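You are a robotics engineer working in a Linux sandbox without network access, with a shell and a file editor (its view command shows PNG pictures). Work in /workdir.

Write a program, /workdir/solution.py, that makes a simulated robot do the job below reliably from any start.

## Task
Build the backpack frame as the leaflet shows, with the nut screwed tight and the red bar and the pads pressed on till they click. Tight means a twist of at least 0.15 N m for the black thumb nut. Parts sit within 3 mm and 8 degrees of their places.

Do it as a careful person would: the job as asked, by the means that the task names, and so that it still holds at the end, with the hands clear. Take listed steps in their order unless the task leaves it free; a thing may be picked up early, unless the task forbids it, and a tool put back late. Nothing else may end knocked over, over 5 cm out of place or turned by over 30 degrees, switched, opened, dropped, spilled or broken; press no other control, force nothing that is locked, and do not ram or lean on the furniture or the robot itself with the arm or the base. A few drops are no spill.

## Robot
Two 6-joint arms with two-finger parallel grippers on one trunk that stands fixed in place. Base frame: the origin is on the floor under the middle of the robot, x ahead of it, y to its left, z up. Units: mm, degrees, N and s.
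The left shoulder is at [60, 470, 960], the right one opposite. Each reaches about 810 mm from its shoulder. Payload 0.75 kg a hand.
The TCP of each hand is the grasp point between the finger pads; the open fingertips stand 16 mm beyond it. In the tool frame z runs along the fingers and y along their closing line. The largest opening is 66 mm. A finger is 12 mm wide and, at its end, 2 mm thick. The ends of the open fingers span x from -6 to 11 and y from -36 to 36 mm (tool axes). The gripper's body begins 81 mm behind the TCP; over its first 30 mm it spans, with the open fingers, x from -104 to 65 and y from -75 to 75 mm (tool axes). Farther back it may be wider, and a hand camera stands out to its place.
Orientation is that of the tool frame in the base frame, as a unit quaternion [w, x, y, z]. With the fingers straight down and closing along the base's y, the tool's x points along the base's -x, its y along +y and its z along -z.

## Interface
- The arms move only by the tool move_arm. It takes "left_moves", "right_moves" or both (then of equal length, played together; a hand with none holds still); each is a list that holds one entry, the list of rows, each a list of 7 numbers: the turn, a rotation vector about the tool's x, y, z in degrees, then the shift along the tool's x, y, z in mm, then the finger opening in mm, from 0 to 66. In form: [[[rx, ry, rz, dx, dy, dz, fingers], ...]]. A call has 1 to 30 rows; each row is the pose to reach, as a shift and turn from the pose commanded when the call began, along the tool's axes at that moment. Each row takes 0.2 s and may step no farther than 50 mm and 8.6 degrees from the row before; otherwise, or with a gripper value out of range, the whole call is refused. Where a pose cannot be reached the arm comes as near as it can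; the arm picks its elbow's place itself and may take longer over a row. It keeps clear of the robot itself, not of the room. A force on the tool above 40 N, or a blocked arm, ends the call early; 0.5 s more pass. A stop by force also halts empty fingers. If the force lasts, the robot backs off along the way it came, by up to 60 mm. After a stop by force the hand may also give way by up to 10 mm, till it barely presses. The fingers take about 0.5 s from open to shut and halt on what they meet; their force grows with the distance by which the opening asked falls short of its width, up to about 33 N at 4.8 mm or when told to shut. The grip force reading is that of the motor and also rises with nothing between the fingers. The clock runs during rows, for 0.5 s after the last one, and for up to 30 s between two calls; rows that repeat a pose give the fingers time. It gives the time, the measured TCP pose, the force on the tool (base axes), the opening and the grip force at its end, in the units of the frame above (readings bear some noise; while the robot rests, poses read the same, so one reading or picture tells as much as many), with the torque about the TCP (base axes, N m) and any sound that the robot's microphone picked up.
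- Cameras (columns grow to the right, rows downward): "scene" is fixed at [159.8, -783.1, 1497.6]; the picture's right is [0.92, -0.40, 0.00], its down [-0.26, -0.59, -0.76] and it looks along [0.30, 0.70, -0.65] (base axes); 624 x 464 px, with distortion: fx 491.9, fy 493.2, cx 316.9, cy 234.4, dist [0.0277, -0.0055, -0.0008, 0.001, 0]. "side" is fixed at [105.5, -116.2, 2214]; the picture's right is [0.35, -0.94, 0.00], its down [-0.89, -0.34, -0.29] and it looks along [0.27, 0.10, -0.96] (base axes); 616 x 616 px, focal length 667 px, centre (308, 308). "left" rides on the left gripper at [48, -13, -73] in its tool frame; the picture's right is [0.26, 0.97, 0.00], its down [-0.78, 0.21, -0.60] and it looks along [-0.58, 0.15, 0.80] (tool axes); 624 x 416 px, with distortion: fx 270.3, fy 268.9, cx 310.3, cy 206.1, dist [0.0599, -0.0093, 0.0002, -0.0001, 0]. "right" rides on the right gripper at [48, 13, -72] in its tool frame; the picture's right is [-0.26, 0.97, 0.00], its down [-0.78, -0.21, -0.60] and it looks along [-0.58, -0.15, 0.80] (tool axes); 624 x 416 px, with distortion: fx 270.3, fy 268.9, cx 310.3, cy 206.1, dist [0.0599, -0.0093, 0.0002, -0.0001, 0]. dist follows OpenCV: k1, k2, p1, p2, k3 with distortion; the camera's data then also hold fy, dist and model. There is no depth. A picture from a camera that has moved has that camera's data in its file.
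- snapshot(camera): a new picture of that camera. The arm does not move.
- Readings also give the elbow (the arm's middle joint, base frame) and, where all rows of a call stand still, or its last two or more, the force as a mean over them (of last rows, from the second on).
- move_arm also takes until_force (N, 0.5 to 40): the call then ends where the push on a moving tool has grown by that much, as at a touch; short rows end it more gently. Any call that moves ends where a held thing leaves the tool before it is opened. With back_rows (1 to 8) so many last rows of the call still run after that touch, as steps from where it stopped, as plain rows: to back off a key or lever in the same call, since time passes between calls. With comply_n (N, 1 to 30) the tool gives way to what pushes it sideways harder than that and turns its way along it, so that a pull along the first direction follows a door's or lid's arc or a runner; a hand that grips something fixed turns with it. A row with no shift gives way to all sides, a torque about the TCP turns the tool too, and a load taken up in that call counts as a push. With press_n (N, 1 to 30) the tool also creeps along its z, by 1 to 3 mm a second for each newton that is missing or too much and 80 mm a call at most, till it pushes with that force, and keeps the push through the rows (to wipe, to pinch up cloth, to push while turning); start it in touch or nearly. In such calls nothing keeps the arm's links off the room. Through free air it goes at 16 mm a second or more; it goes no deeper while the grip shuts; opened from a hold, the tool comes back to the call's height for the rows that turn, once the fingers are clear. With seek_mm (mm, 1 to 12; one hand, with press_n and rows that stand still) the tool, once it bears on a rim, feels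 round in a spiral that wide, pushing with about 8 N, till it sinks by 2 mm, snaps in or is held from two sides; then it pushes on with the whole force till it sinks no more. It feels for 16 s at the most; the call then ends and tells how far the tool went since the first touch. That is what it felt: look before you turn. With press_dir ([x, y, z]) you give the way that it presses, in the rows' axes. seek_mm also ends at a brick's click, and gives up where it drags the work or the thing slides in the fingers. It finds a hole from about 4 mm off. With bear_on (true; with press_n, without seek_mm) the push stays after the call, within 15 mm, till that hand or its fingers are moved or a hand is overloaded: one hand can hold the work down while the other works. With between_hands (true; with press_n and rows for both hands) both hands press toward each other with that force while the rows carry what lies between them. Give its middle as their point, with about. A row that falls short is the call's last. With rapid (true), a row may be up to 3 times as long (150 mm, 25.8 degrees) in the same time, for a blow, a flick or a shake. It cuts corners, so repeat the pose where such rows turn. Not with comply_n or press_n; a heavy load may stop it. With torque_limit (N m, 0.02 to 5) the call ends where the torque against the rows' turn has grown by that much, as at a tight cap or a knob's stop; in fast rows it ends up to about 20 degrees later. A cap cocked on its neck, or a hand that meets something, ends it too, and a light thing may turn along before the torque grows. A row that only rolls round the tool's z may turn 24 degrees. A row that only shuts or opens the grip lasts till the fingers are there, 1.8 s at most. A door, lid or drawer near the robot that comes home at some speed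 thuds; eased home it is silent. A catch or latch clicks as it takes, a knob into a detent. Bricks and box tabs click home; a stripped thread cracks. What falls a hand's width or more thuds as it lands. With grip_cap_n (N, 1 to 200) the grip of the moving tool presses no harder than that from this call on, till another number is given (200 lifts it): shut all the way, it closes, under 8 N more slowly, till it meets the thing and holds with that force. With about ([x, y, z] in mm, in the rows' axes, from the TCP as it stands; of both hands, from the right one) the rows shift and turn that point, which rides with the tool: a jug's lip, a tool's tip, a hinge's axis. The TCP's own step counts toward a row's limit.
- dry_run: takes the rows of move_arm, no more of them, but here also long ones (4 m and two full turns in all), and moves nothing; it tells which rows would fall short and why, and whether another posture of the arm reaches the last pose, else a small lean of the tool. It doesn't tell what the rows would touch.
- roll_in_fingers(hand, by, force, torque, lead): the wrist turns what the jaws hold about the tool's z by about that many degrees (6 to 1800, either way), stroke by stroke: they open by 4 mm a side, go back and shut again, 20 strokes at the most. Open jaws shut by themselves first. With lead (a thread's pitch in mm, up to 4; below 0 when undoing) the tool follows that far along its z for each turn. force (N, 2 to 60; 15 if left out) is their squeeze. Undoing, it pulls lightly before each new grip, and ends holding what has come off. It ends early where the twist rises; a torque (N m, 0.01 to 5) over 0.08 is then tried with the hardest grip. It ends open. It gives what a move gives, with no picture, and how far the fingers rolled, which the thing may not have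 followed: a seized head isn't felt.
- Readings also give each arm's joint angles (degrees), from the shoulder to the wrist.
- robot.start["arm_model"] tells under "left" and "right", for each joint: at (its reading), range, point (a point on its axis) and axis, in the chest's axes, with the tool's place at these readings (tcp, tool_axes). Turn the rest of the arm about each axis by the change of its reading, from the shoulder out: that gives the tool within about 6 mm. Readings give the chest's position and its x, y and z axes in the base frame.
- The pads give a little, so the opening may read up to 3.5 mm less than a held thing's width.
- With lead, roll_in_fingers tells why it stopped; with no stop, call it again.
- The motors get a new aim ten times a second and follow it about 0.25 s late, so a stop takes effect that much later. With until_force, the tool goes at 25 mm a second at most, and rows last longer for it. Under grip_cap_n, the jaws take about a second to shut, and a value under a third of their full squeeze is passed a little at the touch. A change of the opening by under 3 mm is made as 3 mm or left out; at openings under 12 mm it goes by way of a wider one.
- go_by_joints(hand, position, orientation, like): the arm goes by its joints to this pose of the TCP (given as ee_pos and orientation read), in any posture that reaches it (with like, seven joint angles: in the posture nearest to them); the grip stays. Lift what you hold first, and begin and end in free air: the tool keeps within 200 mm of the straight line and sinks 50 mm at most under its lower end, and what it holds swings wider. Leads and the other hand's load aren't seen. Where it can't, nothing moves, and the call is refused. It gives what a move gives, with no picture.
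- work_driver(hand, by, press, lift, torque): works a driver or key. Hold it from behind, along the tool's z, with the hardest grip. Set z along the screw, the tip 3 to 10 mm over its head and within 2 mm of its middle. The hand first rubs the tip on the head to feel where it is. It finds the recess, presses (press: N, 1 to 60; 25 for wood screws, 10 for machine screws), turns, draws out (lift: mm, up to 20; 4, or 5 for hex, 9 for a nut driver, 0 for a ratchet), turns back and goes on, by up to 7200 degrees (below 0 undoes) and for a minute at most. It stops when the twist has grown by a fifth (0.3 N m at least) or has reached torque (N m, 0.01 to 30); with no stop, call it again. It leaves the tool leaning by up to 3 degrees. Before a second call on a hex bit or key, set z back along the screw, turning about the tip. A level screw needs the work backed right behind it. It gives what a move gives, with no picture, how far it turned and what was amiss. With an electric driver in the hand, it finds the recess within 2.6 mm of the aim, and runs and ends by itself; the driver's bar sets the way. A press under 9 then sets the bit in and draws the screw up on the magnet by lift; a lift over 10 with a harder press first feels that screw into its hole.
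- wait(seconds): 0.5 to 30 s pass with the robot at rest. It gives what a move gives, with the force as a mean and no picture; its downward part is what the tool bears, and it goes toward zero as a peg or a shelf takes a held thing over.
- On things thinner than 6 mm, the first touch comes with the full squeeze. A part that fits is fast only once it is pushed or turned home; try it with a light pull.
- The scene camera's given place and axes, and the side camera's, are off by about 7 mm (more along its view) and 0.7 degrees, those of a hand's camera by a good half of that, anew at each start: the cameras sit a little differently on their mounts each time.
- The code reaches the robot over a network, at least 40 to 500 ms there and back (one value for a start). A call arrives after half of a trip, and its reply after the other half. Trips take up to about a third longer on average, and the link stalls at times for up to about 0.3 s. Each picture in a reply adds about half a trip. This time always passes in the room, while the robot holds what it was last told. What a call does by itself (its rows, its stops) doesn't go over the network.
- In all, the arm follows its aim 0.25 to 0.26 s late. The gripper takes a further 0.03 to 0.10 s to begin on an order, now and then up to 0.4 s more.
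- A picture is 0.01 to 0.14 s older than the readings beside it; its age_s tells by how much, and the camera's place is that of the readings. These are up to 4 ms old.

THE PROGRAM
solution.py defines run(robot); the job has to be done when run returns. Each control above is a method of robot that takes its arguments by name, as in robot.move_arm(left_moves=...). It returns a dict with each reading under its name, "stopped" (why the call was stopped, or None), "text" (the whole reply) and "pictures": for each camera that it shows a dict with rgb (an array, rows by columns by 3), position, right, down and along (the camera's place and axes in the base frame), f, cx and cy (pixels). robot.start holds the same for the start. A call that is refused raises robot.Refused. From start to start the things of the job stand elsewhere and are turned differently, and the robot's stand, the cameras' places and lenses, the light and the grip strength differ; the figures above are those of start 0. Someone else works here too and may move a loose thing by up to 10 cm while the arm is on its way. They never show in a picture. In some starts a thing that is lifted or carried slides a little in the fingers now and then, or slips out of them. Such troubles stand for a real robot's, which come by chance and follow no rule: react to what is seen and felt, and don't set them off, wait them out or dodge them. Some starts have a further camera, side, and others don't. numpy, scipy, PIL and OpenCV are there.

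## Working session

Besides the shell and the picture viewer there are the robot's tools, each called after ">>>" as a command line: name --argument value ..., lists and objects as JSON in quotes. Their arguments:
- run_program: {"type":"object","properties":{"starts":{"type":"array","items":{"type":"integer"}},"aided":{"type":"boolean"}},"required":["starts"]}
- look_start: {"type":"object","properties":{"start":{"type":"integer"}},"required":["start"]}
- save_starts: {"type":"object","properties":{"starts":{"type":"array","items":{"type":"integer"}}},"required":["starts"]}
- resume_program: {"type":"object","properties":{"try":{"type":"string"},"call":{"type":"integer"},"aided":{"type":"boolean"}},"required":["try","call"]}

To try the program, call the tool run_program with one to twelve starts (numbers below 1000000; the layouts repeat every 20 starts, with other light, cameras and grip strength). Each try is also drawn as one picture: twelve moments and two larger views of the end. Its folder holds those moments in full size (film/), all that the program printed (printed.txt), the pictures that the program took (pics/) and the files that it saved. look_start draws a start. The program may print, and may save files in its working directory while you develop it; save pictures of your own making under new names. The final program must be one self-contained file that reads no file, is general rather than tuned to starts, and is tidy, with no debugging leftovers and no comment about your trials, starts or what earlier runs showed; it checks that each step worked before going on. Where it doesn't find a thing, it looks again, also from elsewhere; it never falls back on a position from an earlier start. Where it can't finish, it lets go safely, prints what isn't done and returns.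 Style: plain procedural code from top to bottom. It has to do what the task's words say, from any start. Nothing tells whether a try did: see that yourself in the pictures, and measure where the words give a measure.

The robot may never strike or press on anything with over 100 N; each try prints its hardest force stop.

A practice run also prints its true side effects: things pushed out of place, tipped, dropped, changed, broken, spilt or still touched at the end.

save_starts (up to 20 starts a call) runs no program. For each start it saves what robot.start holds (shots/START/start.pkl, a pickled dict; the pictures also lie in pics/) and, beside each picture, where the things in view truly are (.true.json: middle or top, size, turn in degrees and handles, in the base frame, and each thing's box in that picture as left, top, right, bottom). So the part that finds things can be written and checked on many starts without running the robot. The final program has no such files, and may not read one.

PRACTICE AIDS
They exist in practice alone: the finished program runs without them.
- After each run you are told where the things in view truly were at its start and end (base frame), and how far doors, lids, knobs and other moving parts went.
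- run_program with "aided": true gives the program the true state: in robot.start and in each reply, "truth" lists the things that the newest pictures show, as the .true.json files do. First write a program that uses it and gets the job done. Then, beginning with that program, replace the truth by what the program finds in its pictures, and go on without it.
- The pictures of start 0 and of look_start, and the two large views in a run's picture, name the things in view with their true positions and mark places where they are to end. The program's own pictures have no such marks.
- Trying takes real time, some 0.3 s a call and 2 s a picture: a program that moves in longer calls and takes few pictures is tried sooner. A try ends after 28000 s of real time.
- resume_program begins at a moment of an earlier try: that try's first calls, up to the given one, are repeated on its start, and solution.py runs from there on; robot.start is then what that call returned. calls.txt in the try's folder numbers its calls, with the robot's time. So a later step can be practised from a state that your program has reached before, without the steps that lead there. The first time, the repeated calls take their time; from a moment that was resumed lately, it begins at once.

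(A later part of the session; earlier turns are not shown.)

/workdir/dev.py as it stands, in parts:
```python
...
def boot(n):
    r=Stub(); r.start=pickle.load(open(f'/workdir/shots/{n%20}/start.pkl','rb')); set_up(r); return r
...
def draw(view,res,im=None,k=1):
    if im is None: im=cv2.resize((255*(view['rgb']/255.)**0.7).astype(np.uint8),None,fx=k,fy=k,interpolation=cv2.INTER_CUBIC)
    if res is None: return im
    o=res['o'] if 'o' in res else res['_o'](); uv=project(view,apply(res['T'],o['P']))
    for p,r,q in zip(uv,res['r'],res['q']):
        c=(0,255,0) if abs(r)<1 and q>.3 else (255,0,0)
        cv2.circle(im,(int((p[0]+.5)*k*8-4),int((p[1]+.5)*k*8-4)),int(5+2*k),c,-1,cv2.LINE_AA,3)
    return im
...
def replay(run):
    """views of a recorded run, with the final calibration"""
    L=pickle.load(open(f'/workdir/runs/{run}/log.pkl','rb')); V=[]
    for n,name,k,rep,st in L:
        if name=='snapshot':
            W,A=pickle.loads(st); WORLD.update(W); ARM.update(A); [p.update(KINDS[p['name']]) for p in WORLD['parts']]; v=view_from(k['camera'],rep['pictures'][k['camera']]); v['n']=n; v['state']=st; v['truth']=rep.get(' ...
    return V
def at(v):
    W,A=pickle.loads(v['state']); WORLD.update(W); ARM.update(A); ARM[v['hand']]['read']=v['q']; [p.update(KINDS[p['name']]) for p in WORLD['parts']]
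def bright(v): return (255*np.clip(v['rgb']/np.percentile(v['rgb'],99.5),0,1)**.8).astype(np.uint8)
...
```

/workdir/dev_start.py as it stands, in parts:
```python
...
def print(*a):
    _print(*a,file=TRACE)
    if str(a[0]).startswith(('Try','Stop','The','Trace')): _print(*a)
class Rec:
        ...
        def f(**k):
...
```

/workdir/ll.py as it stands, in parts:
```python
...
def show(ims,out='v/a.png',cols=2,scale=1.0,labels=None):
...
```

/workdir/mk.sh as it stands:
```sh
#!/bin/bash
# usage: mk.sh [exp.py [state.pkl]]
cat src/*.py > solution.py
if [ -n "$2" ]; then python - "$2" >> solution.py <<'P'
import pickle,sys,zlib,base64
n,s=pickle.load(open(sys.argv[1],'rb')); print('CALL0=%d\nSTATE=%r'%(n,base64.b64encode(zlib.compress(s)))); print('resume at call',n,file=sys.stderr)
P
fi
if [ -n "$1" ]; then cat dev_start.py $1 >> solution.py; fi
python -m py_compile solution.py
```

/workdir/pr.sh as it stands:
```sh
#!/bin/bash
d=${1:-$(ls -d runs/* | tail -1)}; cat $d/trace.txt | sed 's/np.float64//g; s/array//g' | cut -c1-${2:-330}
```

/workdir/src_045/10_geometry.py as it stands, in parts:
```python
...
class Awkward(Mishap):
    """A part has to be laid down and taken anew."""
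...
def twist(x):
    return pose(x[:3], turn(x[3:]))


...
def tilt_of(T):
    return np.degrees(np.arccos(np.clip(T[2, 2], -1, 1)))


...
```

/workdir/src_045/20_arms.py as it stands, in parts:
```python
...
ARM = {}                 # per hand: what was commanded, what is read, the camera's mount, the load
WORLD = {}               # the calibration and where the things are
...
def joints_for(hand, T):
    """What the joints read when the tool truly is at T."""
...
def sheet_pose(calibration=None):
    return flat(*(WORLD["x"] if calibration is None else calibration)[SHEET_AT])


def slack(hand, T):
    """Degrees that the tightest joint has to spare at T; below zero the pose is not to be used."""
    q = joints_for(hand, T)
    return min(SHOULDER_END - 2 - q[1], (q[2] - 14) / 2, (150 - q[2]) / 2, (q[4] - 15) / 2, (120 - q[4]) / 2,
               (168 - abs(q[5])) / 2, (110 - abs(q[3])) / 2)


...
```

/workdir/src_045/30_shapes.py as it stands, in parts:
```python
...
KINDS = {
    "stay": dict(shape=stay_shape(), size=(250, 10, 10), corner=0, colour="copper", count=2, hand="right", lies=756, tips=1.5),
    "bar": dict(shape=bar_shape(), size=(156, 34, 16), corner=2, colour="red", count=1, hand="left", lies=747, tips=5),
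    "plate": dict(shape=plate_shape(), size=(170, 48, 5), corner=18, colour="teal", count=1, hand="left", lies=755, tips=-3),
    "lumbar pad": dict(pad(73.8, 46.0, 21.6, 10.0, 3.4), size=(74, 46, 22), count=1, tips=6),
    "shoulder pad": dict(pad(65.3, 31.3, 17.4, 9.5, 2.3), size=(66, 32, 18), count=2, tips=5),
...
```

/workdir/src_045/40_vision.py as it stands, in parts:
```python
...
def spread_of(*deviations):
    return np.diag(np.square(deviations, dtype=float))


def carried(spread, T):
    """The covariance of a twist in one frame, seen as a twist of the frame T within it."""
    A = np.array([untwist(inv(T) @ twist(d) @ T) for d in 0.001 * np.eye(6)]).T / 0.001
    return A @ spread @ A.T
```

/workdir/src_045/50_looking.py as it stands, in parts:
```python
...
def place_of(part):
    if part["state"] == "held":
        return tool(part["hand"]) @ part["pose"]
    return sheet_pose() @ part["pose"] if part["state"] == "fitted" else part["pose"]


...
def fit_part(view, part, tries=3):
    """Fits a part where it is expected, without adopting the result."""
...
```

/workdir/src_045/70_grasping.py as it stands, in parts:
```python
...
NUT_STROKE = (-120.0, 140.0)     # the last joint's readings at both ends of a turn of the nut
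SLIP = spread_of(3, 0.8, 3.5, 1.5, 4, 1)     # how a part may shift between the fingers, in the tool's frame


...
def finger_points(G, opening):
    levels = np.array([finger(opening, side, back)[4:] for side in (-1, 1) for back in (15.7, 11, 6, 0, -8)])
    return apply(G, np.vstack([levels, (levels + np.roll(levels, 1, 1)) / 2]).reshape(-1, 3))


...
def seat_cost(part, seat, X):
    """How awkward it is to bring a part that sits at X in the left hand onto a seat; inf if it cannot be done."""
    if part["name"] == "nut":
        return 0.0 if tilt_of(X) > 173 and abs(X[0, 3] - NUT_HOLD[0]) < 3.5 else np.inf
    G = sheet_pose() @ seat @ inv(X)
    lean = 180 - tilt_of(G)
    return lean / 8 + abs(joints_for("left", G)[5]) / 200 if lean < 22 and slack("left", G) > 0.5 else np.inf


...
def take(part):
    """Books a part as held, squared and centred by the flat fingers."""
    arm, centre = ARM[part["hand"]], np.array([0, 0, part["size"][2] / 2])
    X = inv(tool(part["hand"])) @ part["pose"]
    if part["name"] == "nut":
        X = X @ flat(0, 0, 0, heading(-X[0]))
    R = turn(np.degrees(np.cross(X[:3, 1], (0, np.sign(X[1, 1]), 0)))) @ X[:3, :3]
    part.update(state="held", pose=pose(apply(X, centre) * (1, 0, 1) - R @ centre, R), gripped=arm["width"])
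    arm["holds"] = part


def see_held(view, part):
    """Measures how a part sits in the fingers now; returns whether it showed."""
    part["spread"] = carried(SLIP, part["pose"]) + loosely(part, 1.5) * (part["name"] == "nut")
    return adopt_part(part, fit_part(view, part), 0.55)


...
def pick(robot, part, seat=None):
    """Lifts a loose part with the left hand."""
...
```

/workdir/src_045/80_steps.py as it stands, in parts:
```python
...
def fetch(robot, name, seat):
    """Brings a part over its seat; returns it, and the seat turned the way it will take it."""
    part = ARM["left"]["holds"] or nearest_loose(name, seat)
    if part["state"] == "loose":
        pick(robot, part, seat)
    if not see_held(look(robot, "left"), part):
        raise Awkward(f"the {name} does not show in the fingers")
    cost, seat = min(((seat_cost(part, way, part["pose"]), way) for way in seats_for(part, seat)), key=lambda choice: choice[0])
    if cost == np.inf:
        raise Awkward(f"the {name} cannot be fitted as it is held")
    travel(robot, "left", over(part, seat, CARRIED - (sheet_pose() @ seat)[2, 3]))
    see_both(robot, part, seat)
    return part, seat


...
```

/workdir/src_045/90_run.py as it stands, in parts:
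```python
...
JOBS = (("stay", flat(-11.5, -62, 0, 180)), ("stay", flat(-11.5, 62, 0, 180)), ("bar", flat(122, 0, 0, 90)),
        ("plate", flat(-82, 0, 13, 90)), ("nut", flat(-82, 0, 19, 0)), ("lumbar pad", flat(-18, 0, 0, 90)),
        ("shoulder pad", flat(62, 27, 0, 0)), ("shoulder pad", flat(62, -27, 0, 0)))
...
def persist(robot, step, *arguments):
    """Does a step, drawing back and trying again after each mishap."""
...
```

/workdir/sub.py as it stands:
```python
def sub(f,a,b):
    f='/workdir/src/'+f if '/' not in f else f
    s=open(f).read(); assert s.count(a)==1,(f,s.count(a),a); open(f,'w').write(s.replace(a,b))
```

```bash
cd /workdir && python - <<'E'
from sub import sub
sub('70_grasping.py','''    lean = 180 - tilt_of(G)
    return lean / 8 + abs(joints_for("left", G)[5]) / 200 if lean < 22 and slack("left", G) > 0.5 else np.inf
''','''    lean, fingertips = 180 - tilt_of(G), finger_points(G, part["size"][1])[:, 2].min() - sheet_pose()[2, 3]
    if lean > 22 or fingertips < 1.2 or slack("left", G) < 0.5:
        return np.inf
    return lean / 8 + abs(joints_for("left", G)[5]) / 200
''')
sub('70_grasping.py','''- R @ centre, R), gripped=arm["width"])''','''- R @ centre, R), gripped=arm["width"], tries=0)''')
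sub('80_steps.py','''        pick(robot, part, seat)
    if not see_held''','''        pick(robot, part, seat)
    part["tries"] += 1
    if part["tries"] > 3:
        raise Awkward(f"the {name} does not go on from this grip")
    if not see_held''')
E
for s in 86 87 89 92; do echo "=== $s"; ./pr.sh runs/045_start$s 200 | grep -B9 -A7 "Trying again"; done
```

```text
=== 86
   149 grip miss [ 0.6  0.3  0.2] open 50 lean 10 w 32.5 q5 167
   151 held True 120 0.72 [-0.3  0.4 -0.0  0.6 -0.2 -0.4] X [  3.4   0.4  22.6] [ 0.1 -0.7] w 32.5 | [596, 327, 801]/77/0
   153 sheet True 106 0.84 [-0.5  0.2  0.6  0.0  0.1  0.1] -> [ 460.0   92.0  743.3 -143.2] [457, 94, 755]/-143/0
   153 held True 121 0.73 [ 0.1  0.1 -0.2  0.6 -0.0 -0.0] X [  3.3   0.6  22.8] [ 0.1 -1.2] w 32.5 | [360, 20, 799]/-143/9
      off [ 0.0 -0.5 46.7  0.5  0.3 -0.3]
   156 sheet True 93 0.90 [-0.2 -0.4  0.2  0.0  0.1 -0.0] -> [ 459.9   92.3  743.3 -143.2] [457, 94, 755]/-143/0
   156 held True 122 0.74 [ 0.1  0.2 -0.1  0.7  0.0  0.0] X [  3.2   0.7  22.8] [ 0.1 -2.0] w 32.5 | [361, 20, 768]/-143/8
      off [ 0.1  0.6 15.6  0.7 -0.0 -0.1]
   < 157 move_arm ['stopped in row 5 (left hand): the held thing left the tool; the commanded pose is now the measured one'] w 0.0 65.5
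Trying again: the bar slipped out of the fingers
  survey left 2 
     bar [ 341.3    4.6  744.9]/-52.9/1.7 0.93
   167 again bar 120 0.77 [-0.4 -0.3 -2.0 -1.1  1.1 -0.2] 2.2 [ 341.9    4.3  742.8]/-53.1/0.3 | [340, 5, 752]/-143/0
   170 grip miss [ 0.8  1.5  0.1] open 50 lean 0 w 32.7 q5 -10
   172 held True 151 0.90 [ 0.5  0.1 -0.3  0.8 -0.3 -0.0] X [  2.3   0.1  19.5] [ 0.2 -0.7] w 32.7 | [341, 6, 798]/-143/1
   174 sheet True 105 0.87 [ 0.2  0.1  0.1  0.0  0.0  0.0] -> [ 459.7   92.1  743.3 -143.2] [457, 93, 755]/-143/0
   174 held True 149 0.89 [ 0.1  0.1 -0.1  0.2 -0.1 -0.0] X [  2.2   0.2  19.6] [ 0.3 -0.9] w 32.7 | [358, 23, 798]/-143/1
=== 87
   197 sheet True 91 0.74 [-0.1 -0.0  0.2  0.0 -0.0  0.4] -> [ 358.4  -27.5  743.1 -102.6] [357, -27, 755]/-103/0
   197 held True 177 1.00 [ 0.0 -0.0  0.0 -0.1  0.0  0.0] X [ 2.6 -0.1 13.3] [-0.1  0.8] w 46.8 | [375, 53, 768]/-102/0
      off [ 0.4 -0.3  8.9 -0.1 -0.2 -0.3]
   203 lowered [-0.0 -0.1  0.5  0.1 -0.3  0.1] F [ 0.9 -0.4  6.8] q5 -39
   203 release [-81.9  -0.0  13.5]/90.1/0.3
   207 sheet True 142 0.91 [ 0.1 -0.0 -0.2 -0.0 -0.0 -0.4] -> [ 358.4  -27.6  743.1 -103.0] [357, -27, 755]/-103/0
   207 seated 135 1.00 [-0.7  0.2  0.5  0.5  0.8  0.3] [-0.7  0.1  1.0  0.6  0.4  0.4] | [374, 53, 759]/-102/0
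==== nut
checkpoint job4 207 t 403.9
Trying again: the nut is not where it was
  survey left 2 
     nut [ 475.1  253.9  747.2]/-0.0/1.0 0.90
   218 again nut 42 0.99 [-1.1  0.3  1.4 -0.0  0.9  0.0] 1.8 [ 474.0  254.2  748.6]/-0.0/0.3 | [471, 255, 754]/95/0
   221 grip miss [ 0.9  1.1  0.3] open 41 lean 0 w 24.4 q5 5
   223 held True 37 0.89 [-0.3 -0.2 -0.0 -0.6  3.2  0.0] X [ 1.8 -0.2 18.1] [-3.0  0.6] w 24.4 | [470, 254, 796]/96/0
   225 sheet True 123 0.92 [-0.1  0.3  0.5 -0.0 -0.1 -0.0] -> [ 358.6  -27.5  743.1 -103.0] [357, -27, 755]/-103/0
   225 held True 38 0.91 [ 0.2 -0.0 -0.0 -0.2 -1.7  0.0] X [ 1.6 -0.2 18.2] [-1.3  0.7] w 24.4 | [373, 52, 796]/22/0
=== 89
   94 again stay 102 0.90 [-0.5 -0.8  0.1 -0.0  0.4  0.1] 1.0 [ 514.5 -397.0  757.3]/10.2/0.1 | [449, 65, 749]/160/90 [516, -395, 761]/101/90
   96 again stay 102 1.00 [ 0.0 -0.3  1.1 -0.0  0.7  0.3] 1.2 [ 514.6 -397.3  758.5]/10.4/0.8 | [449, 65, 749]/160/90 [516, -395, 761]/101/90
   102 grip miss [ 1.2  1.3  0.5] open 30 lean 25 w 8.6 q5 64
   106 held True 52 0.96 [-2.7  0.2  1.6  0.0 -0.5 -0.1] X [-84.8   0.2  47.8] [-18.9  -0.2] w 8.3 | 
   111 held True 54 1.00 [ 0.9 -0.1 -1.5 -0.0 -0.0  0.0] X [-85.2   0.1  49.5] [-18.9  -0.2] w 8.3 | 
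   112 sheet True 328 0.98 [ 0.3  1.0 -0.3  0.0 -0.0  0.1] -> [ 506.2   29.7  743.2 -110.7] [502, 32, 755]/-110/0
   112 stay 38 0.92 [-0.1 -0.7 -0.1 -0.0  0.0 -0.3] [ 44.1  61.0   6.3] [ 294.0   60.4    8.7] F [-4.3 -2.2  2.8]
   118 sheet True 279 0.97 [-21.9   0.8   0.2   0.0  -0.0   4.0] -> [ 514.7   50.1  743.2 -106.7] [511, 53, 755]/-106/0
   118 stay 43 0.96 [ 0.2 -1.7 -0.5 -0.0 -0.4 -0.7] [ 23.0  63.1   5.8] [ 272.2   43.2    6.1] F [-6.3 -4.7  1.7]
Trying again: the stay missed its loop
  slide [ 514.7   50.1 -106.7] [ 504.7   30.1 -111.7] 4
   125 sheet True 347 0.95 [-0.2 -0.9  0.4  0.0 -0.0 -0.0] -> [ 514.0   50.5  743.2 -106.7] [511, 53, 755]/-106/0
   128 grip miss [ 0.5  1.0  0.1] open 32 lean 0 w 19.4 q5 75
   133 sheet True 337 0.99 [-0.2  0.5 -0.0  0.0  0.0  0.1] -> [ 505.9   30.5  743.2 -111.3] [503, 33, 755]/-111/0
   138 held True 56 0.91 [-0.9  1.6  3.1  0.0 -0.4  0.6] X [-85.3  -0.4  46.8] [-18.1  -0.2] w 8.6 | 
   144 held True 61 0.98 [ 1.1  0.1 -0.8 -0.0 -0.4  0.1] X [-86.1  -0.3  48.0] [-17.7  -0.2] w 8.6 | 
   145 sheet True 299 0.97 [ 0.3  0.6  0.3  0.0 -0.0  0.0] -> [ 506.5   30.0  743.2 -111.2] [503, 33, 755]/-111/0
=== 92
   173 held True 164 0.96 [ 0.0 -0.0  0.0 -0.1  0.0  0.0] X [ 1.5 -0.2 11.2] [-0.0  2.0] w 46.7 | [482, 97, 778]/-149/0
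      off [-0.6 -0.3 19.3 -0.2  0.2 -0.3]
   178 sheet True 102 0.85 [-0.0  0.2 -0.0  0.0  0.0 -0.0] -> [ 412.6   52.4  743.2 -149.1] [413, 54, 755]/-148/0
   178 held True 160 0.97 [-0.2  0.2 -4.0  1.4  0.5 -0.2] X [ 1.7 -0.1 15.2] [-0.5  0.6] w 46.7 | [483, 96, 764]/-149/2
      off [ 0.5 -0.1  6.0  1.3  0.2 -0.1]
   183 sheet True 97 0.82 [-0.2  0.0 -0.2  0.0  0.0  0.0] -> [ 412.7   52.5  743.2 -149.0] [412, 55, 755]/-148/0
   183 held True 160 0.97 [ 0.1  0.0 -0.1  0.4 -0.0  0.0] X [ 1.6 -0.1 15.3] [-0.4  0.2] w 46.7 | [483, 96, 769]/-148/1
      off [ 1.0 -0.1 10.7  0.6 -0.1  0.0]
   191 lowered [ 0.5 -0.5  4.7 -0.1  0.0 -0.3] F [-5.4  5.6  8.4] q5 19
Trying again: the plate did not drop over its key
   193 held True 157 0.95 [-0.1  0.0 -3.9 -0.1  0.2 -0.0] X [ 1.7 -0.1 19.2] [-0.6  0.3] w 46.7 | [482, 97, 792]/-149/0
   195 sheet True 119 0.94 [ 0.3  0.3 -0.1  0.0 -0.0  0.0] -> [ 412.7   52.2  743.2 -149.0] [413, 54, 755]/-148/0
   195 held True 153 0.93 [ 0.0  0.0 -0.0  0.1 -0.0 -0.0] X [ 1.6 -0.1 19.3] [-0.6  0.2] w 46.7 | [485, 95, 796]/-149/1
      off [ 3.1  0.8 37.0  0.3 -0.7 -0.2]
   198 sheet True 102 0.78 [-0.4  0.1 -0.1  0.0  0.0 -0.0] -> [ 413.0   52.3  743.2 -149.1] [413, 54, 755]/-148/0
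   198 held True 156 0.96 [ 0.0 -0.0  0.0  0.1  0.0  0.0] X [ 1.6 -0.1 19.3] [-0.7  0.1] w 46.7 | [483, 97, 778]/-148/0
      off [-0.3 -0.0 19.0  0.1 -0.2 -0.0]
```

```bash
cd /workdir && cat > t.py <<'E'
exec(open('dev.py').read()); boot(6)
V=replay('045_start86'); ims=[]
for v in V:
    if v['n'] in (151,153,156,172):
        for roll in (1.5,4,8):
            at(v); p=ARM['left']['holds']; p.update(KINDS['bar']); WORLD['parts']=[p if q['name']=='bar' else q for q in WORLD['parts']]
            SLIP=spread_of(3, 0.8, 3.5, roll, 4, 1)
            p["spread"] = carried(SLIP, p["pose"]); f=fit_part(v,p)
            print(v['n'],roll,'%d %.2f'%(f['met'],f['share']),f['x'],tilt_of(place_of(p)@twist(f['x'])),[t['tilt'] for t in v['truth'] if 'top bar' in t['name']])
            if v['n']==153 and roll!=4: ims.append(draw(v,f))
ll.show(ims)
E
python t.py
```

```text
151 1.5 120 0.72 [-0.31  0.43 -0.03  0.61 -0.23 -0.35] 9.54016821114159 [0]
151 4 143 0.87 [ 0.24  2.32 -0.60  9.09 -0.19 -0.34] 1.0612678124627408 [0]
151 8 144 0.87 [ 0.26  2.41 -0.57  9.54 -0.19 -0.34] 0.6068317942351177 [0]
153 1.5 121 0.73 [ 0.09  0.08 -0.15  0.53 -0.03 -0.01] 0.5813027681824419 [9]
153 4 147 0.89 [ 0.62  1.87 -0.64  8.59  0.05 -0.01] 8.559347088869576 [9]
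153 8 146 0.89 [ 0.64  1.94 -0.62  8.96  0.06 -0.01] 8.930157891113286 [9]
156 1.5 122 0.74 [ 0.05  0.17 -0.09  0.71  0.04  0.03] 0.7515483523162488 [8]
156 4 147 0.89 [ 0.50  1.77 -0.46  8.01  0.09  0.02] 8.048426008791658 [8]
156 8 146 0.89 [ 0.52  1.84 -0.45  8.37  0.10  0.02] 8.410805734410175 [8]
172 1.5 151 0.90 [ 0.50  0.11 -0.29  0.75 -0.34 -0.00] 0.9209698964433608 [1]
172 4 149 0.89 [ 0.52  0.15 -0.32  0.93 -0.36 -0.00] 1.091405279571383 [1]
172 8 149 0.89 [ 0.52  0.16 -0.32  0.94 -0.35 -0.00] 1.1071387956007925 [1]
```

View /workdir/v/a.png

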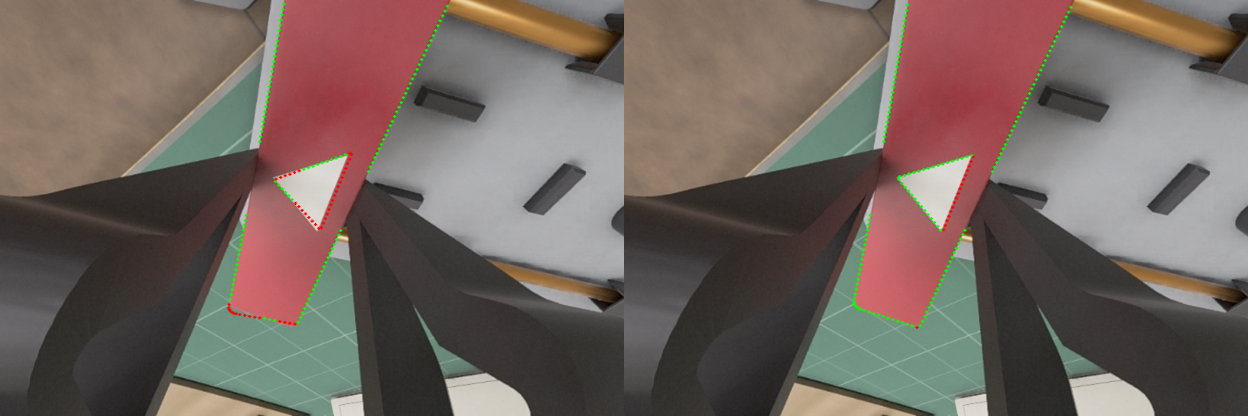

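```bash
cd /workdir && grep -n "SLIP" src/*.py && python - <<'E'
from sub import sub
sub('70_grasping.py','''SLIP = spread_of(3, 0.8, 3.5, 1.5, 4, 1)     # how a part may shift between the fingers, in the tool's frame
''','')
sub('70_grasping.py','''    part["spread"] = carried(SLIP, part["pose"]) + loosely''','''    play = spread_of(3, 0.8, 3.5, 4 if part["name"] == "bar" else 1.5, 4, 1)     # in the tool's frame
    part["spread"] = carried(play, part["pose"]) + loosely''')
E
./pr.sh runs/045_start92 200 | sed -n '/==== plate/,/==== nut/p' | head -40; ./pr.sh runs/045_start89 200 | sed -n '/Trying again/,/==== bar/p' | grep -v "sheet True"
```

```text
src/70_grasping.py:7:SLIP = spread_of(3, 0.8, 3.5, 1.5, 4, 1)     # how a part may shift between the fingers, in the tool's frame
src/70_grasping.py:171:    part["spread"] = carried(SLIP, part["pose"]) + loosely(part, 1.5) * (part["name"] == "nut")
==== plate
checkpoint job3 159 t 342.9
   162 again plate 161 1.00 [-1.0  0.4 -0.2 -0.6 -0.0 -0.0] 1.1 [ 532.8  347.2  756.2]/-0.6/0.3 | [530, 350, 758]/-90/0
   165 grip miss [ 2.0  1.7  0.3] open 64 lean 0 w 46.7 q5 -13
   167 held True 163 0.96 [-0.3 -0.2 -0.2 -1.7 -0.2  0.1] X [ 1.7 -0.2 11.1] [ 0.1  1.7] w 46.7 | [530, 349, 799]/-90/2
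   170 sheet True 92 0.79 [-0.2 -1.0  0.4  0.0  0.0 -0.2] -> [ 412.2   52.8  743.3 -149.3] [413, 54, 755]/-148/0
   170 held True 158 0.93 [ 0.2  0.0 -0.1 -0.2  0.0 -0.0] X [ 1.5 -0.2 11.2] [ 0.0  1.8] w 46.7 | [483, 96, 792]/-148/1
      off [ 0.7 -0.2 34.1 -0.4 -0.1  0.3]
   173 sheet True 91 0.82 [-0.1  0.7 -0.1  0.0  0.0  0.2] -> [ 412.5   52.4  743.2 -149.0] [413, 54, 755]/-148/0
   173 held True 164 0.96 [ 0.0 -0.0  0.0 -0.1  0.0  0.0] X [ 1.5 -0.2 11.2] [-0.0  2.0] w 46.7 | [482, 97, 778]/-149/0
      off [-0.6 -0.3 19.3 -0.2  0.2 -0.3]
   178 sheet True 102 0.85 [-0.0  0.2 -0.0  0.0  0.0 -0.0] -> [ 412.6   52.4  743.2 -149.1] [413, 54, 755]/-148/0
   178 held True 160 0.97 [-0.2  0.2 -4.0  1.4  0.5 -0.2] X [ 1.7 -0.1 15.2] [-0.5  0.6] w 46.7 | [483, 96, 764]/-149/2
      off [ 0.5 -0.1  6.0  1.3  0.2 -0.1]
   183 sheet True 97 0.82 [-0.2  0.0 -0.2  0.0  0.0  0.0] -> [ 412.7   52.5  743.2 -149.0] [412, 55, 755]/-148/0
   183 held True 160 0.97 [ 0.1  0.0 -0.1  0.4 -0.0  0.0] X [ 1.6 -0.1 15.3] [-0.4  0.2] w 46.7 | [483, 96, 769]/-148/1
      off [ 1.0 -0.1 10.7  0.6 -0.1  0.0]
   191 lowered [ 0.5 -0.5  4.7 -0.1  0.0 -0.3] F [-5.4  5.6  8.4] q5 19
Trying again: the plate did not drop over its key
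   193 held True 157 0.95 [-0.1  0.0 -3.9 -0.1  0.2 -0.0] X [ 1.7 -0.1 19.2] [-0.6  0.3] w 46.7 | [482, 97, 792]/-149/0
   195 sheet True 119 0.94 [ 0.3  0.3 -0.1  0.0 -0.0  0.0] -> [ 412.7   52.2  743.2 -149.0] [413, 54, 755]/-148/0
   195 held True 153 0.93 [ 0.0  0.0 -0.0  0.1 -0.0 -0.0] X [ 1.6 -0.1 19.3] [-0.6  0.2] w 46.7 | [485, 95, 796]/-149/1
      off [ 3.1  0.8 37.0  0.3 -0.7 -0.2]
   198 sheet True 102 0.78 [-0.4  0.1 -0.1  0.0  0.0 -0.0] -> [ 413.0   52.3  743.2 -149.1] [413, 54, 755]/-148/0
   198 held True 156 0.96 [ 0.0 -0.0  0.0  0.1  0.0  0.0] X [ 1.6 -0.1 19.3] [-0.7  0.1] w 46.7 | [483, 97, 778]/-148/0
      off [-0.3 -0.0 19.0  0.1 -0.2 -0.0]
   202 sheet True 99 0.81 [ 0.2  0.1 -0.1  0.0 -0.0  0.1] -> [ 412.8   52.2  743.2 -149.0] [413, 54, 755]/-148/0
   202 held True 156 0.95 [-0.1 -0.0  0.1 -0.0  0.0 -0.0] X [ 1.7 -0.1 19.2] [-0.7  0.1] w 46.7 | [482, 97, 769]/-148/0
      off [-0.2 -0.6 10.0 -0.2  0.1 -0.1]
   210 lowered [ 0.1 -0.8  0.8  0.1 -0.1 -0.1] F [-3.7  4.9  6.9] q5 18
   210 release [-81.2   0.1  13.8]/89.9/0.1
   214 sheet True 160 0.97 [ 0.0  0.1 -0.1  0.0  0.0 -0.1] -> [ 412.8   52.2  743.2 -149.0] [413, 54, 755]/-148/0
   214 seated 137 1.00 [-0.2  0.0  0.6  0.3  0.4  0.2] [-0.1 -0.7  1.3  0.5  0.3  0.1] | [482, 96, 759]/-148/0
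==== nut
Trying again: the stay missed its loop
  slide [ 514.7   50.1 -106.7] [ 504.7   30.1 -111.7] 4
   128 grip miss [ 0.5  1.0  0.1] open 32 lean 0 w 19.4 q5 75
   138 held True 56 0.91 [-0.9  1.6  3.1  0.0 -0.4  0.6] X [-85.3  -0.4  46.8] [-18.1  -0.2] w 8.6 | 
   144 held True 61 0.98 [ 1.1  0.1 -0.8 -0.0 -0.4  0.1] X [-86.1  -0.3  48.0] [-17.7  -0.2] w 8.6 | 
   145 stay 40 0.93 [-0.2 -0.4 -0.3 -0.0 -0.0 -0.0] [ 44.7  60.6   8.0] [ 294.7   60.9    8.0] F [-4.1 -1.8  2.6]
   148 stay 35 0.88 [-0.2 -0.1 -0.6  0.0 -0.3 -0.2] [-2.7 62.5  4.1] [ 247.3   61.7    5.5] F [-6.1 -3.6  2.3]
   150 stay 48 0.88 [-0.8 -0.3 -0.0 -0.0 -0.1 -0.0] [-50.0  61.5   3.3] [ 200.0   61.5    5.2] F [-7.3 -4.9  3.3]
   152 stay 66 0.95 [-0.1 -0.2 -0.8  0.0  0.1  0.1] [-97.1  61.8   3.1] [ 152.8   61.8    7.5] F [-7.8 -6.9  1.2]
   154 stay 62 0.91 [-0.2 -0.4 -0.7 -0.0  0.2 -0.0] [-135.1   63.2    3.5] [ 114.9   60.8    5.7] F [-10.2  -9.1   1.7]
   156 stay 62 0.89 [-0.2  0.1 -0.6  0.0  0.2  0.0] [-134.8   63.8    2.4] [ 115.1   60.8    5.5] F [-5.1 -5.0  2.3]
   156 release [-9.8 62.3 -1.0]/179.3/0.7
   160 again stay 66 1.00 [ 1.3  1.3 -0.0  0.0  0.9  0.3] 1.9 [ 572.1   27.0  742.2]/69.6/1.6 | [453, 72, 749]/161/90 [569, 31, 749]/160/90
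==== bar
```

```bash
cd /workdir && cat mkstate.py
```

```text
"""mkstate.py run call: a full state for resuming just after the snapshot with that number"""
import pickle,sys,glob
run,n=sys.argv[1],int(sys.argv[2])
best=max((pickle.load(open(f,'rb')) for f in glob.glob(f'runs/{run}/state_job*.pkl')),key=lambda s:(s[0]<=n,s[0]))
W,A=pickle.loads(best[1])
st=[e[4] for e in pickle.load(open(f'runs/{run}/log.pkl','rb')) if e[0]==n][0]
W2,A=pickle.loads(st); W.update(W2)
pickle.dump((n,pickle.dumps((W,A))),open('st.pkl','wb'))
```

```bash
cd /workdir && python mkstate.py 045_start88 164 && cat > exp.py <<'E'
def main(R):
    p=ARM['left']['holds']; p['tries']=0
    persist(R,fit_next,JOBS[2:])
E
./mk.sh exp.py st.pkl
```

```text
resume at call 164
```

>>> resume_program --try "045_start88" --call 164 --aided true

```text
start 88: the program ran to its end; ended at 367 s after 34 calls; force stops 0; side effects: none; picture: runs/047_start88/film.png
truly, at the start (base frame, mm): frame stay middle [558.0, -279.0, 761.0], turned 78.0 degrees; frame stay middle [545.0, -338.0, 761.0], turned 78.0 degrees; teal hip plate middle [630.0, 400.0, 758.0], turned -90.0 degrees; red top bar middle [635.0, 315.0, 756.0], turned -90.0 degrees; black thumb nut middle [518.0, 293.0, 754.0], turned 90.0 degrees; shoulder pad middle [498.0, 403.0, 757.0], turned -90.0 degrees; shoulder pad middle [411.0, 471.0, 753.0], turned 101.0 degrees; lumbar pad middle [427.0, 272.0, 759.0], turned 96.0 degrees; pad board middle [570.0, 355.0, 748.0], turned -90.0 degrees; backpack frame sheet middle [570.0, 80.0, 755.0], turned -90.0 degrees
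truly, at the end (base frame, mm): frame stay middle [491.0, 158.0, 749.0], turned 120.0 degrees; frame stay middle [554.0, 50.0, 749.0], turned 120.0 degrees; teal hip plate middle [630.0, 400.0, 758.0], turned -90.0 degrees; red top bar middle [407.0, 36.0, 752.0], turned -150.0 degrees; shoulder pad middle [498.0, 403.0, 757.0], turned -90.0 degrees; shoulder pad middle [411.0, 471.0, 753.0], turned 101.0 degrees; lumbar pad middle [427.0, 272.0, 759.0], turned 96.0 degrees; backpack frame sheet middle [513.0, 98.0, 755.0], turned -150.0 degrees; stay board middle [551.0, -310.0, 750.0], turned -102.0 degrees; pad board middle [570.0, 355.0, 748.0], turned -90.0 degrees; leaflet middle [790.0, 22.0, 873.0], turned -91.0 degrees; teal cord lock barrel middle [710.0, -645.0, 764.0], turned -90.0 degrees
Trying again: the bar cannot be fitted as it is held
```

```bash
cd /workdir && ./mk.sh none.py && cp -r src src_048
```

```text
(no output)
```

>>> run_program --starts '[94,95,96,97,98,99,160,161]' --aided true

```text
start 94: the program ran to its end; ended at 955 s after 521 calls; force stops 0; side effects: none; picture: runs/048_start94/film.png
truly, at the start (base frame, mm): frame stay middle [569.0, -334.0, 761.0], turned 75.0 degrees; frame stay middle [554.0, -392.0, 761.0], turned 75.0 degrees; teal hip plate middle [630.0, 350.0, 758.0], turned -90.0 degrees; red top bar middle [524.0, 283.0, 756.0], turned 92.0 degrees; black thumb nut middle [626.0, 211.0, 752.0], turned 82.0 degrees; shoulder pad middle [498.0, 353.0, 757.0], turned -90.0 degrees; shoulder pad middle [497.0, 432.0, 749.0], turned -15.0 degrees; lumbar pad middle [417.0, 210.0, 757.0], turned -105.0 degrees; pad board middle [570.0, 305.0, 748.0], turned -90.0 degrees; backpack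 frame sheet middle [570.0, 30.0, 755.0], turned -90.0 degrees
truly, at the end (base frame, mm): frame stay middle [502.0, 36.0, 749.0], turned 177.0 degrees; frame stay middle [627.0, 29.0, 749.0], turned 177.0 degrees; teal hip plate middle [568.0, 103.0, 759.0], turned -94.0 degrees; red top bar middle [557.0, -100.0, 752.0], turned -93.0 degrees; black thumb nut middle [568.0, 104.0, 768.0], turned 114.0 degrees; shoulder pad middle [587.0, -42.0, 753.0], turned 87.0 degrees; shoulder pad middle [533.0, -39.0, 753.0], turned 87.0 degrees; lumbar pad middle [565.0, 40.0, 755.0], turned -93.0 degrees; stay board middle [562.0, -364.0, 750.0], turned -105.0 degrees; pad board middle [570.0, 305.0, 748.0], turned -90.0 degrees
Trying again: the nut cannot be fitted as it is held
The frame is built.

start 95: the program ran to its end; ended at 1365 s after 684 calls; force stops 0; side effects: none; picture: runs/048_start95/film.png
truly, at the start (base frame, mm): frame stay middle [551.0, -286.0, 761.0], turned 66.0 degrees; frame stay middle [526.0, -340.0, 761.0], turned 66.0 degrees; teal hip plate middle [588.0, 471.0, 758.0], turned -91.0 degrees; red top bar middle [592.0, 386.0, 756.0], turned -91.0 degrees; black thumb nut middle [507.0, 331.0, 752.0], turned -142.0 degrees; shoulder pad middle [457.0, 475.0, 757.0], turned -91.0 degrees; shoulder pad middle [377.0, 466.0, 757.0], turned 162.0 degrees; lumbar pad middle [407.0, 381.0, 759.0], turned -1.0 degrees; backpack frame sheet middle [520.0, 130.0, 755.0], turned -90.0 degrees; pad board middle [528.0, 427.0, 748.0], turned -91.0 degrees; stay board middle [538.0, -314.0, 750.0], turned -114.0 degrees
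truly, at the end (base frame, mm): frame stay middle [428.0, 195.0, 749.0], turned 145.0 degrees; frame stay middle [530.0, 124.0, 749.0], turned 145.0 degrees; teal hip plate middle [519.0, 218.0, 759.0], turned -125.0 degrees; red top bar middle [403.0, 50.0, 752.0], turned -125.0 degrees; black thumb nut middle [519.0, 218.0, 768.0], turned 43.0 degrees; shoulder pad middle [459.0, 84.0, 753.0], turned -125.0 degrees; shoulder pad middle [366.0, 236.0, 749.0], turned 60.0 degrees; lumbar pad middle [483.0, 165.0, 755.0], turned 55.0 degrees; pad board middle [528.0, 427.0, 748.0], turned -91.0 degrees; stay board middle [538.0, -314.0, 750.0], turned -114.0 degrees; backpack frame sheet middle [472.0, 150.0, 755.0], turned -125.0 degrees; teal cord lock barrel middle [660.0, -595.0, 764.0], turned -90.0 degrees; red cord lock barrel middle [720.0, -595.0, 764.0], turned -90.0 degrees; barrel block middle [720.0, -595.0, 746.0], turned -90.0 degrees
Trying again: the stay is not home in its pocket
Trying again: the stay missed its loop
Trying again: the stay missed its loop
Trying again: the stay is not home in its pocket
Trying again: the shoulder pad slipped out of the fingers
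Trying again: the shoulder pad did not click
Trying again: the shoulder pad did not click
Trying again: the shoulder pad did not click
Trying again: the shoulder pad does not go on from this grip
Trying again: the shoulder pad did not click
Trying again: the shoulder pad did not click
Trying again: the shoulder pad did not click
Trying again: the shoulder pad does not go on from this grip
Trying again: the shoulder pad did not click
Stopped, as a step failed again and again. Not done: shoulder pad.

start 96: the program ran to its end; ended at 850 s after 446 calls; force stops 0; side effects: none; picture: runs/048_start96/film.png
truly, at the start (base frame, mm): frame stay middle [511.0, -371.0, 761.0], turned 83.0 degrees; frame stay middle [504.0, -430.0, 761.0], turned 83.0 degrees; teal hip plate middle [530.0, 350.0, 758.0], turned -90.0 degrees; red top bar middle [535.0, 265.0, 756.0], turned -90.0 degrees; black thumb nut middle [476.0, 219.0, 754.0], turned -75.0 degrees; shoulder pad middle [398.0, 353.0, 757.0], turned -90.0 degrees; shoulder pad middle [303.0, 368.0, 755.0], turned -62.0 degrees; lumbar pad middle [370.0, 244.0, 759.0], turned 17.0 degrees; pad board middle [470.0, 305.0, 748.0], turned -90.0 degrees; backpack frame sheet middle [470.0, 30.0, 755.0], turned -90.0 degrees
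truly, at the end (base frame, mm): frame stay middle [403.0, 35.0, 749.0], turned 178.0 degrees; frame stay middle [528.0, 33.0, 749.0], turned 179.0 degrees; teal hip plate middle [466.0, 106.0, 759.0], turned -92.0 degrees; red top bar middle [462.0, -98.0, 752.0], turned -91.0 degrees; black thumb nut middle [467.0, 106.0, 768.0], turned 75.0 degrees; shoulder pad middle [490.0, -39.0, 753.0], turned 88.0 degrees; shoulder pad middle [436.0, -37.0, 753.0], turned 88.0 degrees; lumbar pad middle [465.0, 42.0, 755.0], turned 89.0 degrees; pad board middle [470.0, 305.0, 748.0], turned -90.0 degrees; stay board middle [508.0, -401.0, 750.0], turned -97.0 degrees; teal cord lock barrel middle [610.0, -695.0, 764.0], turned -90.0 degrees; backpack frame sheet middle [465.0, 24.0, 755.0], turned -91.0 degrees; red cord lock barrel middle [670.0, -695.0, 764.0], turned -90.0 degrees
The frame is built.

start 97: the program ran to its end; ended at 939 s after 498 calls; force stops 0; side effects: none; picture: runs/048_start97/film.png
truly, at the start (base frame, mm): frame stay middle [546.0, -338.0, 761.0], turned 106.0 degrees; frame stay middle [562.0, -396.0, 761.0], turned 106.0 degrees; teal hip plate middle [585.0, 374.0, 758.0], turned -92.0 degrees; red top bar middle [587.0, 289.0, 756.0], turned -92.0 degrees; black thumb nut middle [548.0, 242.0, 754.0], turned 78.0 degrees; shoulder pad middle [454.0, 382.0, 757.0], turned -92.0 degrees; shoulder pad middle [382.0, 183.0, 749.0], turned -178.0 degrees; lumbar pad middle [373.0, 404.0, 759.0], turned -168.0 degrees; pad board middle [524.0, 331.0, 748.0], turned -92.0 degrees; backpack frame sheet middle [520.0, 30.0, 755.0], turned -90.0 degrees
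truly, at the end (base frame, mm): frame stay middle [450.0, 45.0, 749.0], turned 177.0 degrees; frame stay middle [573.0, 38.0, 749.0], turned 177.0 degrees; teal hip plate middle [516.0, 113.0, 759.0], turned -94.0 degrees; red top bar middle [504.0, -91.0, 752.0], turned -93.0 degrees; black thumb nut middle [516.0, 113.0, 768.0], turned -135.0 degrees; shoulder pad middle [481.0, -30.0, 753.0], turned 87.0 degrees; shoulder pad middle [534.0, -33.0, 753.0], turned -93.0 degrees; lumbar pad middle [512.0, 49.0, 755.0], turned -93.0 degrees; pad board middle [524.0, 331.0, 748.0], turned -92.0 degrees; stay board middle [554.0, -368.0, 750.0], turned -74.0 degrees; backpack frame sheet middle [511.0, 31.0, 755.0], turned -93.0 degrees; teal cord lock barrel middle [660.0, -695.0, 764.0], turned -90.0 degrees
The frame is built.

start 98: the program ran to its end; ended at 421 s after 230 calls; force stops 0; side effects: none; picture: runs/048_start98/film.png
truly, at the start (base frame, mm): frame stay middle [491.0, -273.0, 761.0], turned 106.0 degrees; frame stay middle [507.0, -331.0, 761.0], turned 106.0 degrees; teal hip plate middle [580.0, 450.0, 758.0], turned -90.0 degrees; red top bar middle [585.0, 365.0, 756.0], turned -90.0 degrees; black thumb nut middle [471.0, 309.0, 752.0], turned 166.0 degrees; shoulder pad middle [448.0, 453.0, 757.0], turned -90.0 degrees; shoulder pad middle [385.0, 453.0, 757.0], turned -90.0 degrees; lumbar pad middle [382.0, 297.0, 756.0], turned 171.0 degrees; backpack frame sheet middle [520.0, 130.0, 755.0], turned -90.0 degrees; pad board middle [520.0, 405.0, 748.0], turned -90.0 degrees; stay board middle [499.0, -303.0, 750.0], turned -74.0 degrees
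truly, at the end (base frame, mm): frame stay middle [398.0, 146.0, 749.0], turned 152.0 degrees; frame stay middle [507.0, 86.0, 749.0], turned 151.0 degrees; teal hip plate middle [486.0, 178.0, 763.0], turned -121.0 degrees; red top bar middle [390.0, 1.0, 752.0], turned -118.0 degrees; black thumb nut middle [471.0, 309.0, 752.0], turned 166.0 degrees; shoulder pad middle [448.0, 453.0, 757.0], turned -90.0 degrees; shoulder pad middle [385.0, 453.0, 757.0], turned -90.0 degrees; lumbar pad middle [382.0, 297.0, 756.0], turned 171.0 degrees; pad board middle [520.0, 405.0, 748.0], turned -90.0 degrees; stay board middle [499.0, -303.0, 750.0], turned -74.0 degrees; backpack frame sheet middle [448.0, 109.0, 755.0], turned -119.0 degrees; teal cord lock barrel middle [660.0, -595.0, 764.0], turned -90.0 degrees; red cord lock barrel middle [720.0, -595.0, 764.0], turned -90.0 degrees; barrel block middle [720.0, -595.0, 746.0], turned -90.0 degrees
Trying again: the plate slipped out of the fingers
Stopped, as not found: plate. Not done: plate, nut, lumbar pad, shoulder pad, shoulder pad.

start 99: the program ran to its end; ended at 835 s after 464 calls; force stops 0; side effects: none; picture: runs/048_start99/film.png
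truly, at the start (base frame, mm): frame stay middle [546.0, -305.0, 761.0], turned 110.0 degrees; frame stay middle [567.0, -361.0, 761.0], turned 110.0 degrees; teal hip plate middle [580.0, 400.0, 758.0], turned -90.0 degrees; red top bar middle [585.0, 315.0, 756.0], turned -90.0 degrees; black thumb nut middle [468.0, 293.0, 754.0], turned 90.0 degrees; shoulder pad middle [448.0, 403.0, 757.0], turned -90.0 degrees; shoulder pad middle [394.0, 484.0, 749.0], turned 12.0 degrees; lumbar pad middle [400.0, 308.0, 759.0], turned 0.0 degrees; backpack frame sheet middle [520.0, 80.0, 755.0], turned -90.0 degrees; pad board middle [520.0, 355.0, 748.0], turned -90.0 degrees
truly, at the end (base frame, mm): frame stay middle [450.0, 93.0, 749.0], turned 178.0 degrees; frame stay middle [574.0, 89.0, 749.0], turned 178.0 degrees; teal hip plate middle [514.0, 162.0, 759.0], turned -93.0 degrees; red top bar middle [507.0, -42.0, 752.0], turned -92.0 degrees; black thumb nut middle [514.0, 162.0, 768.0], turned -124.0 degrees; shoulder pad middle [536.0, 17.0, 753.0], turned -92.0 degrees; shoulder pad middle [482.0, 19.0, 753.0], turned 88.0 degrees; lumbar pad middle [512.0, 98.0, 755.0], turned 88.0 degrees; pad board middle [520.0, 355.0, 748.0], turned -90.0 degrees; stay board middle [556.0, -334.0, 750.0], turned -70.0 degrees; backpack frame sheet middle [511.0, 80.0, 755.0], turned -92.0 degrees; teal cord lock barrel middle [660.0, -645.0, 764.0], turned -90.0 degrees
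The frame is built.

start 160: the program ran to its end; ended at 918 s after 518 calls; force stops 0; side effects: none; picture: runs/048_start160/film.png
truly, at the start (base frame, mm): frame stay middle [585.0, -385.0, 761.0], turned 66.0 degrees; frame stay middle [560.0, -440.0, 761.0], turned 66.0 degrees; teal hip plate middle [591.0, 372.0, 758.0], turned -94.0 degrees; red top bar middle [591.0, 287.0, 756.0], turned -94.0 degrees; black thumb nut middle [480.0, 293.0, 754.0], turned 68.0 degrees; shoulder pad middle [460.0, 384.0, 757.0], turned -94.0 degrees; shoulder pad middle [374.0, 395.0, 756.0], turned 106.0 degrees; lumbar pad middle [387.0, 297.0, 759.0], turned -14.0 degrees; backpack frame sheet middle [520.0, 30.0, 755.0], turned -90.0 degrees; pad board middle [528.0, 331.0, 748.0], turned -94.0 degrees
truly, at the end (base frame, mm): frame stay middle [454.0, 42.0, 749.0], turned 180.0 degrees; frame stay middle [577.0, 42.0, 749.0], turned 180.0 degrees; teal hip plate middle [516.0, 113.0, 759.0], turned -91.0 degrees; red top bar middle [514.0, -91.0, 752.0], turned -90.0 degrees; black thumb nut middle [516.0, 113.0, 768.0], turned -138.0 degrees; shoulder pad middle [542.0, -32.0, 753.0], turned 89.0 degrees; shoulder pad middle [488.0, -31.0, 753.0], turned -91.0 degrees; lumbar pad middle [515.0, 49.0, 755.0], turned 90.0 degrees; pad board middle [529.0, 331.0, 748.0], turned -94.0 degrees; stay board middle [571.0, -416.0, 750.0], turned -113.0 degrees; backpack frame sheet middle [515.0, 31.0, 755.0], turned -90.0 degrees; teal cord lock barrel middle [660.0, -695.0, 764.0], turned -90.0 degrees
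Trying again: the bar is not where it was
The frame is built.

start 161: the program ran to its end; ended at 820 s after 468 calls; force stops 0; side effects: none; picture: runs/048_start161/film.png
truly, at the start (base frame, mm): frame stay middle [492.0, -385.0, 761.0], turned 98.0 degrees; frame stay middle [500.0, -445.0, 761.0], turned 98.0 degrees; teal hip plate middle [580.0, 350.0, 758.0], turned -90.0 degrees; red top bar middle [585.0, 265.0, 756.0], turned -90.0 degrees; black thumb nut middle [387.0, 148.0, 746.0], turned -114.0 degrees; shoulder pad middle [448.0, 353.0, 757.0], turned -90.0 degrees; shoulder pad middle [382.0, 424.0, 749.0], turned -1.0 degrees; lumbar pad middle [363.0, 218.0, 758.0], turned 67.0 degrees; pad board middle [520.0, 305.0, 748.0], turned -90.0 degrees; backpack frame sheet middle [520.0, 30.0, 755.0], turned -90.0 degrees
truly, at the end (base frame, mm): frame stay middle [456.0, 37.0, 749.0], turned -180.0 degrees; frame stay middle [580.0, 40.0, 749.0], turned -180.0 degrees; teal hip plate middle [518.0, 111.0, 759.0], turned -91.0 degrees; red top bar middle [518.0, -94.0, 752.0], turned -90.0 degrees; black thumb nut middle [518.0, 110.0, 768.0], turned -35.0 degrees; shoulder pad middle [545.0, -34.0, 753.0], turned 90.0 degrees; shoulder pad middle [491.0, -34.0, 753.0], turned 90.0 degrees; lumbar pad middle [518.0, 46.0, 755.0], turned 90.0 degrees; stay board middle [496.0, -416.0, 750.0], turned -82.0 degrees; pad board middle [520.0, 305.0, 748.0], turned -90.0 degrees; backpack frame sheet middle [518.0, 28.0, 755.0], turned -90.0 degrees
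The frame is built.
```

```bash
cd /workdir && ./pr.sh runs/048_start98 220 | sed -n '/==== plate/,$p'; cat > t.py <<'E'
exec(open('dev.py').read()); boot(18)
V=replay('048_start98'); 
n0=int(sys.argv[1]) if len(sys.argv)>1 else 0
vs=V[-20:]; print([v['n'] for v in vs])
vs=vs[:6]
for v in vs: print(v['n'],[ (t['centre'],t['yaw'],t['tilt']) for t in v['truth'] if 'plate' in t['name']])
ll.show([bright(x) for x in vs],labels=[x['n'] for x in vs])
E
python t.py
```

```text
==== plate
checkpoint job3 169 t 311.0
   172 again plate 169 1.00 [ 0.7  0.6  0.7 -0.7 -0.2  0.0] 1.1 [ 575.6  452.4  756.4]/-0.0/0.3 | [580, 450, 758]/-90/0
   176 grip miss [ 1.5 -0.5  0.1] open 64 lean 0 w 46.9 q5 -7
   178 held True 179 0.99 [-0.0 -0.1  0.2 -1.8 -0.2  0.2] X [ 3.0 -0.1 13.0] [-0.1  1.8] w 46.9 | [580, 449, 797]/-90/2
   181 sheet True 95 0.93 [-0.2  0.2 -0.3  0.0 -0.0 -0.0] -> [ 443.7  109.8  743.5 -118.4] [447, 108, 755]/-119/0
   181 held True 173 0.97 [-0.0  0.2 -2.8  1.5  0.2 -0.1] X [  3.0   0.0  15.8] [-0.3  0.4] w 46.9 | [487, 180, 791]/-119/2
      off [ 0.8 -0.1 32.4  1.4  0.2 -0.1]
   186 sheet True 105 0.93 [-0.0 -0.2 -0.5  0.0  0.0 -0.1] -> [ 443.5  110.0  743.4 -118.5] [447, 108, 755]/-119/0
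   186 held True 172 0.96 [-0.0 -0.0 -0.0  0.1 -0.0  0.0] X [  3.0   0.0  15.8] [-0.3  0.2] w 46.9 | [487, 180, 779]/-119/0
      off [ 0.4 -0.2 20.1 -0.3 -0.1 -0.1]
   < 187 move_arm ['stopped in row 7 (left hand): the held thing left the tool; the commanded pose is now the measured one'] w 6.6 66.1
Trying again: the plate slipped out of the fingers
Stopped, as not found: plate. Not done: plate, nut, lumbar pad, shoulder pad, shoulder pad.
[186, 192, 194, 196, 198, 200, 202, 204, 206, 208, 210, 212, 214, 216, 218, 220, 222, 224, 226, 229]
186 [([487.0, 180.0, 779.0], -119.0, 0)]
192 [([486.0, 178.0, 763.0], -121.0, 13)]
194 [([486.0, 178.0, 763.0], -121.0, 13)]
196 [([486.0, 178.0, 763.0], -121.0, 13)]
198 [([486.0, 178.0, 763.0], -121.0, 13)]
200 [([486.0, 178.0, 763.0], -121.0, 13)]
```

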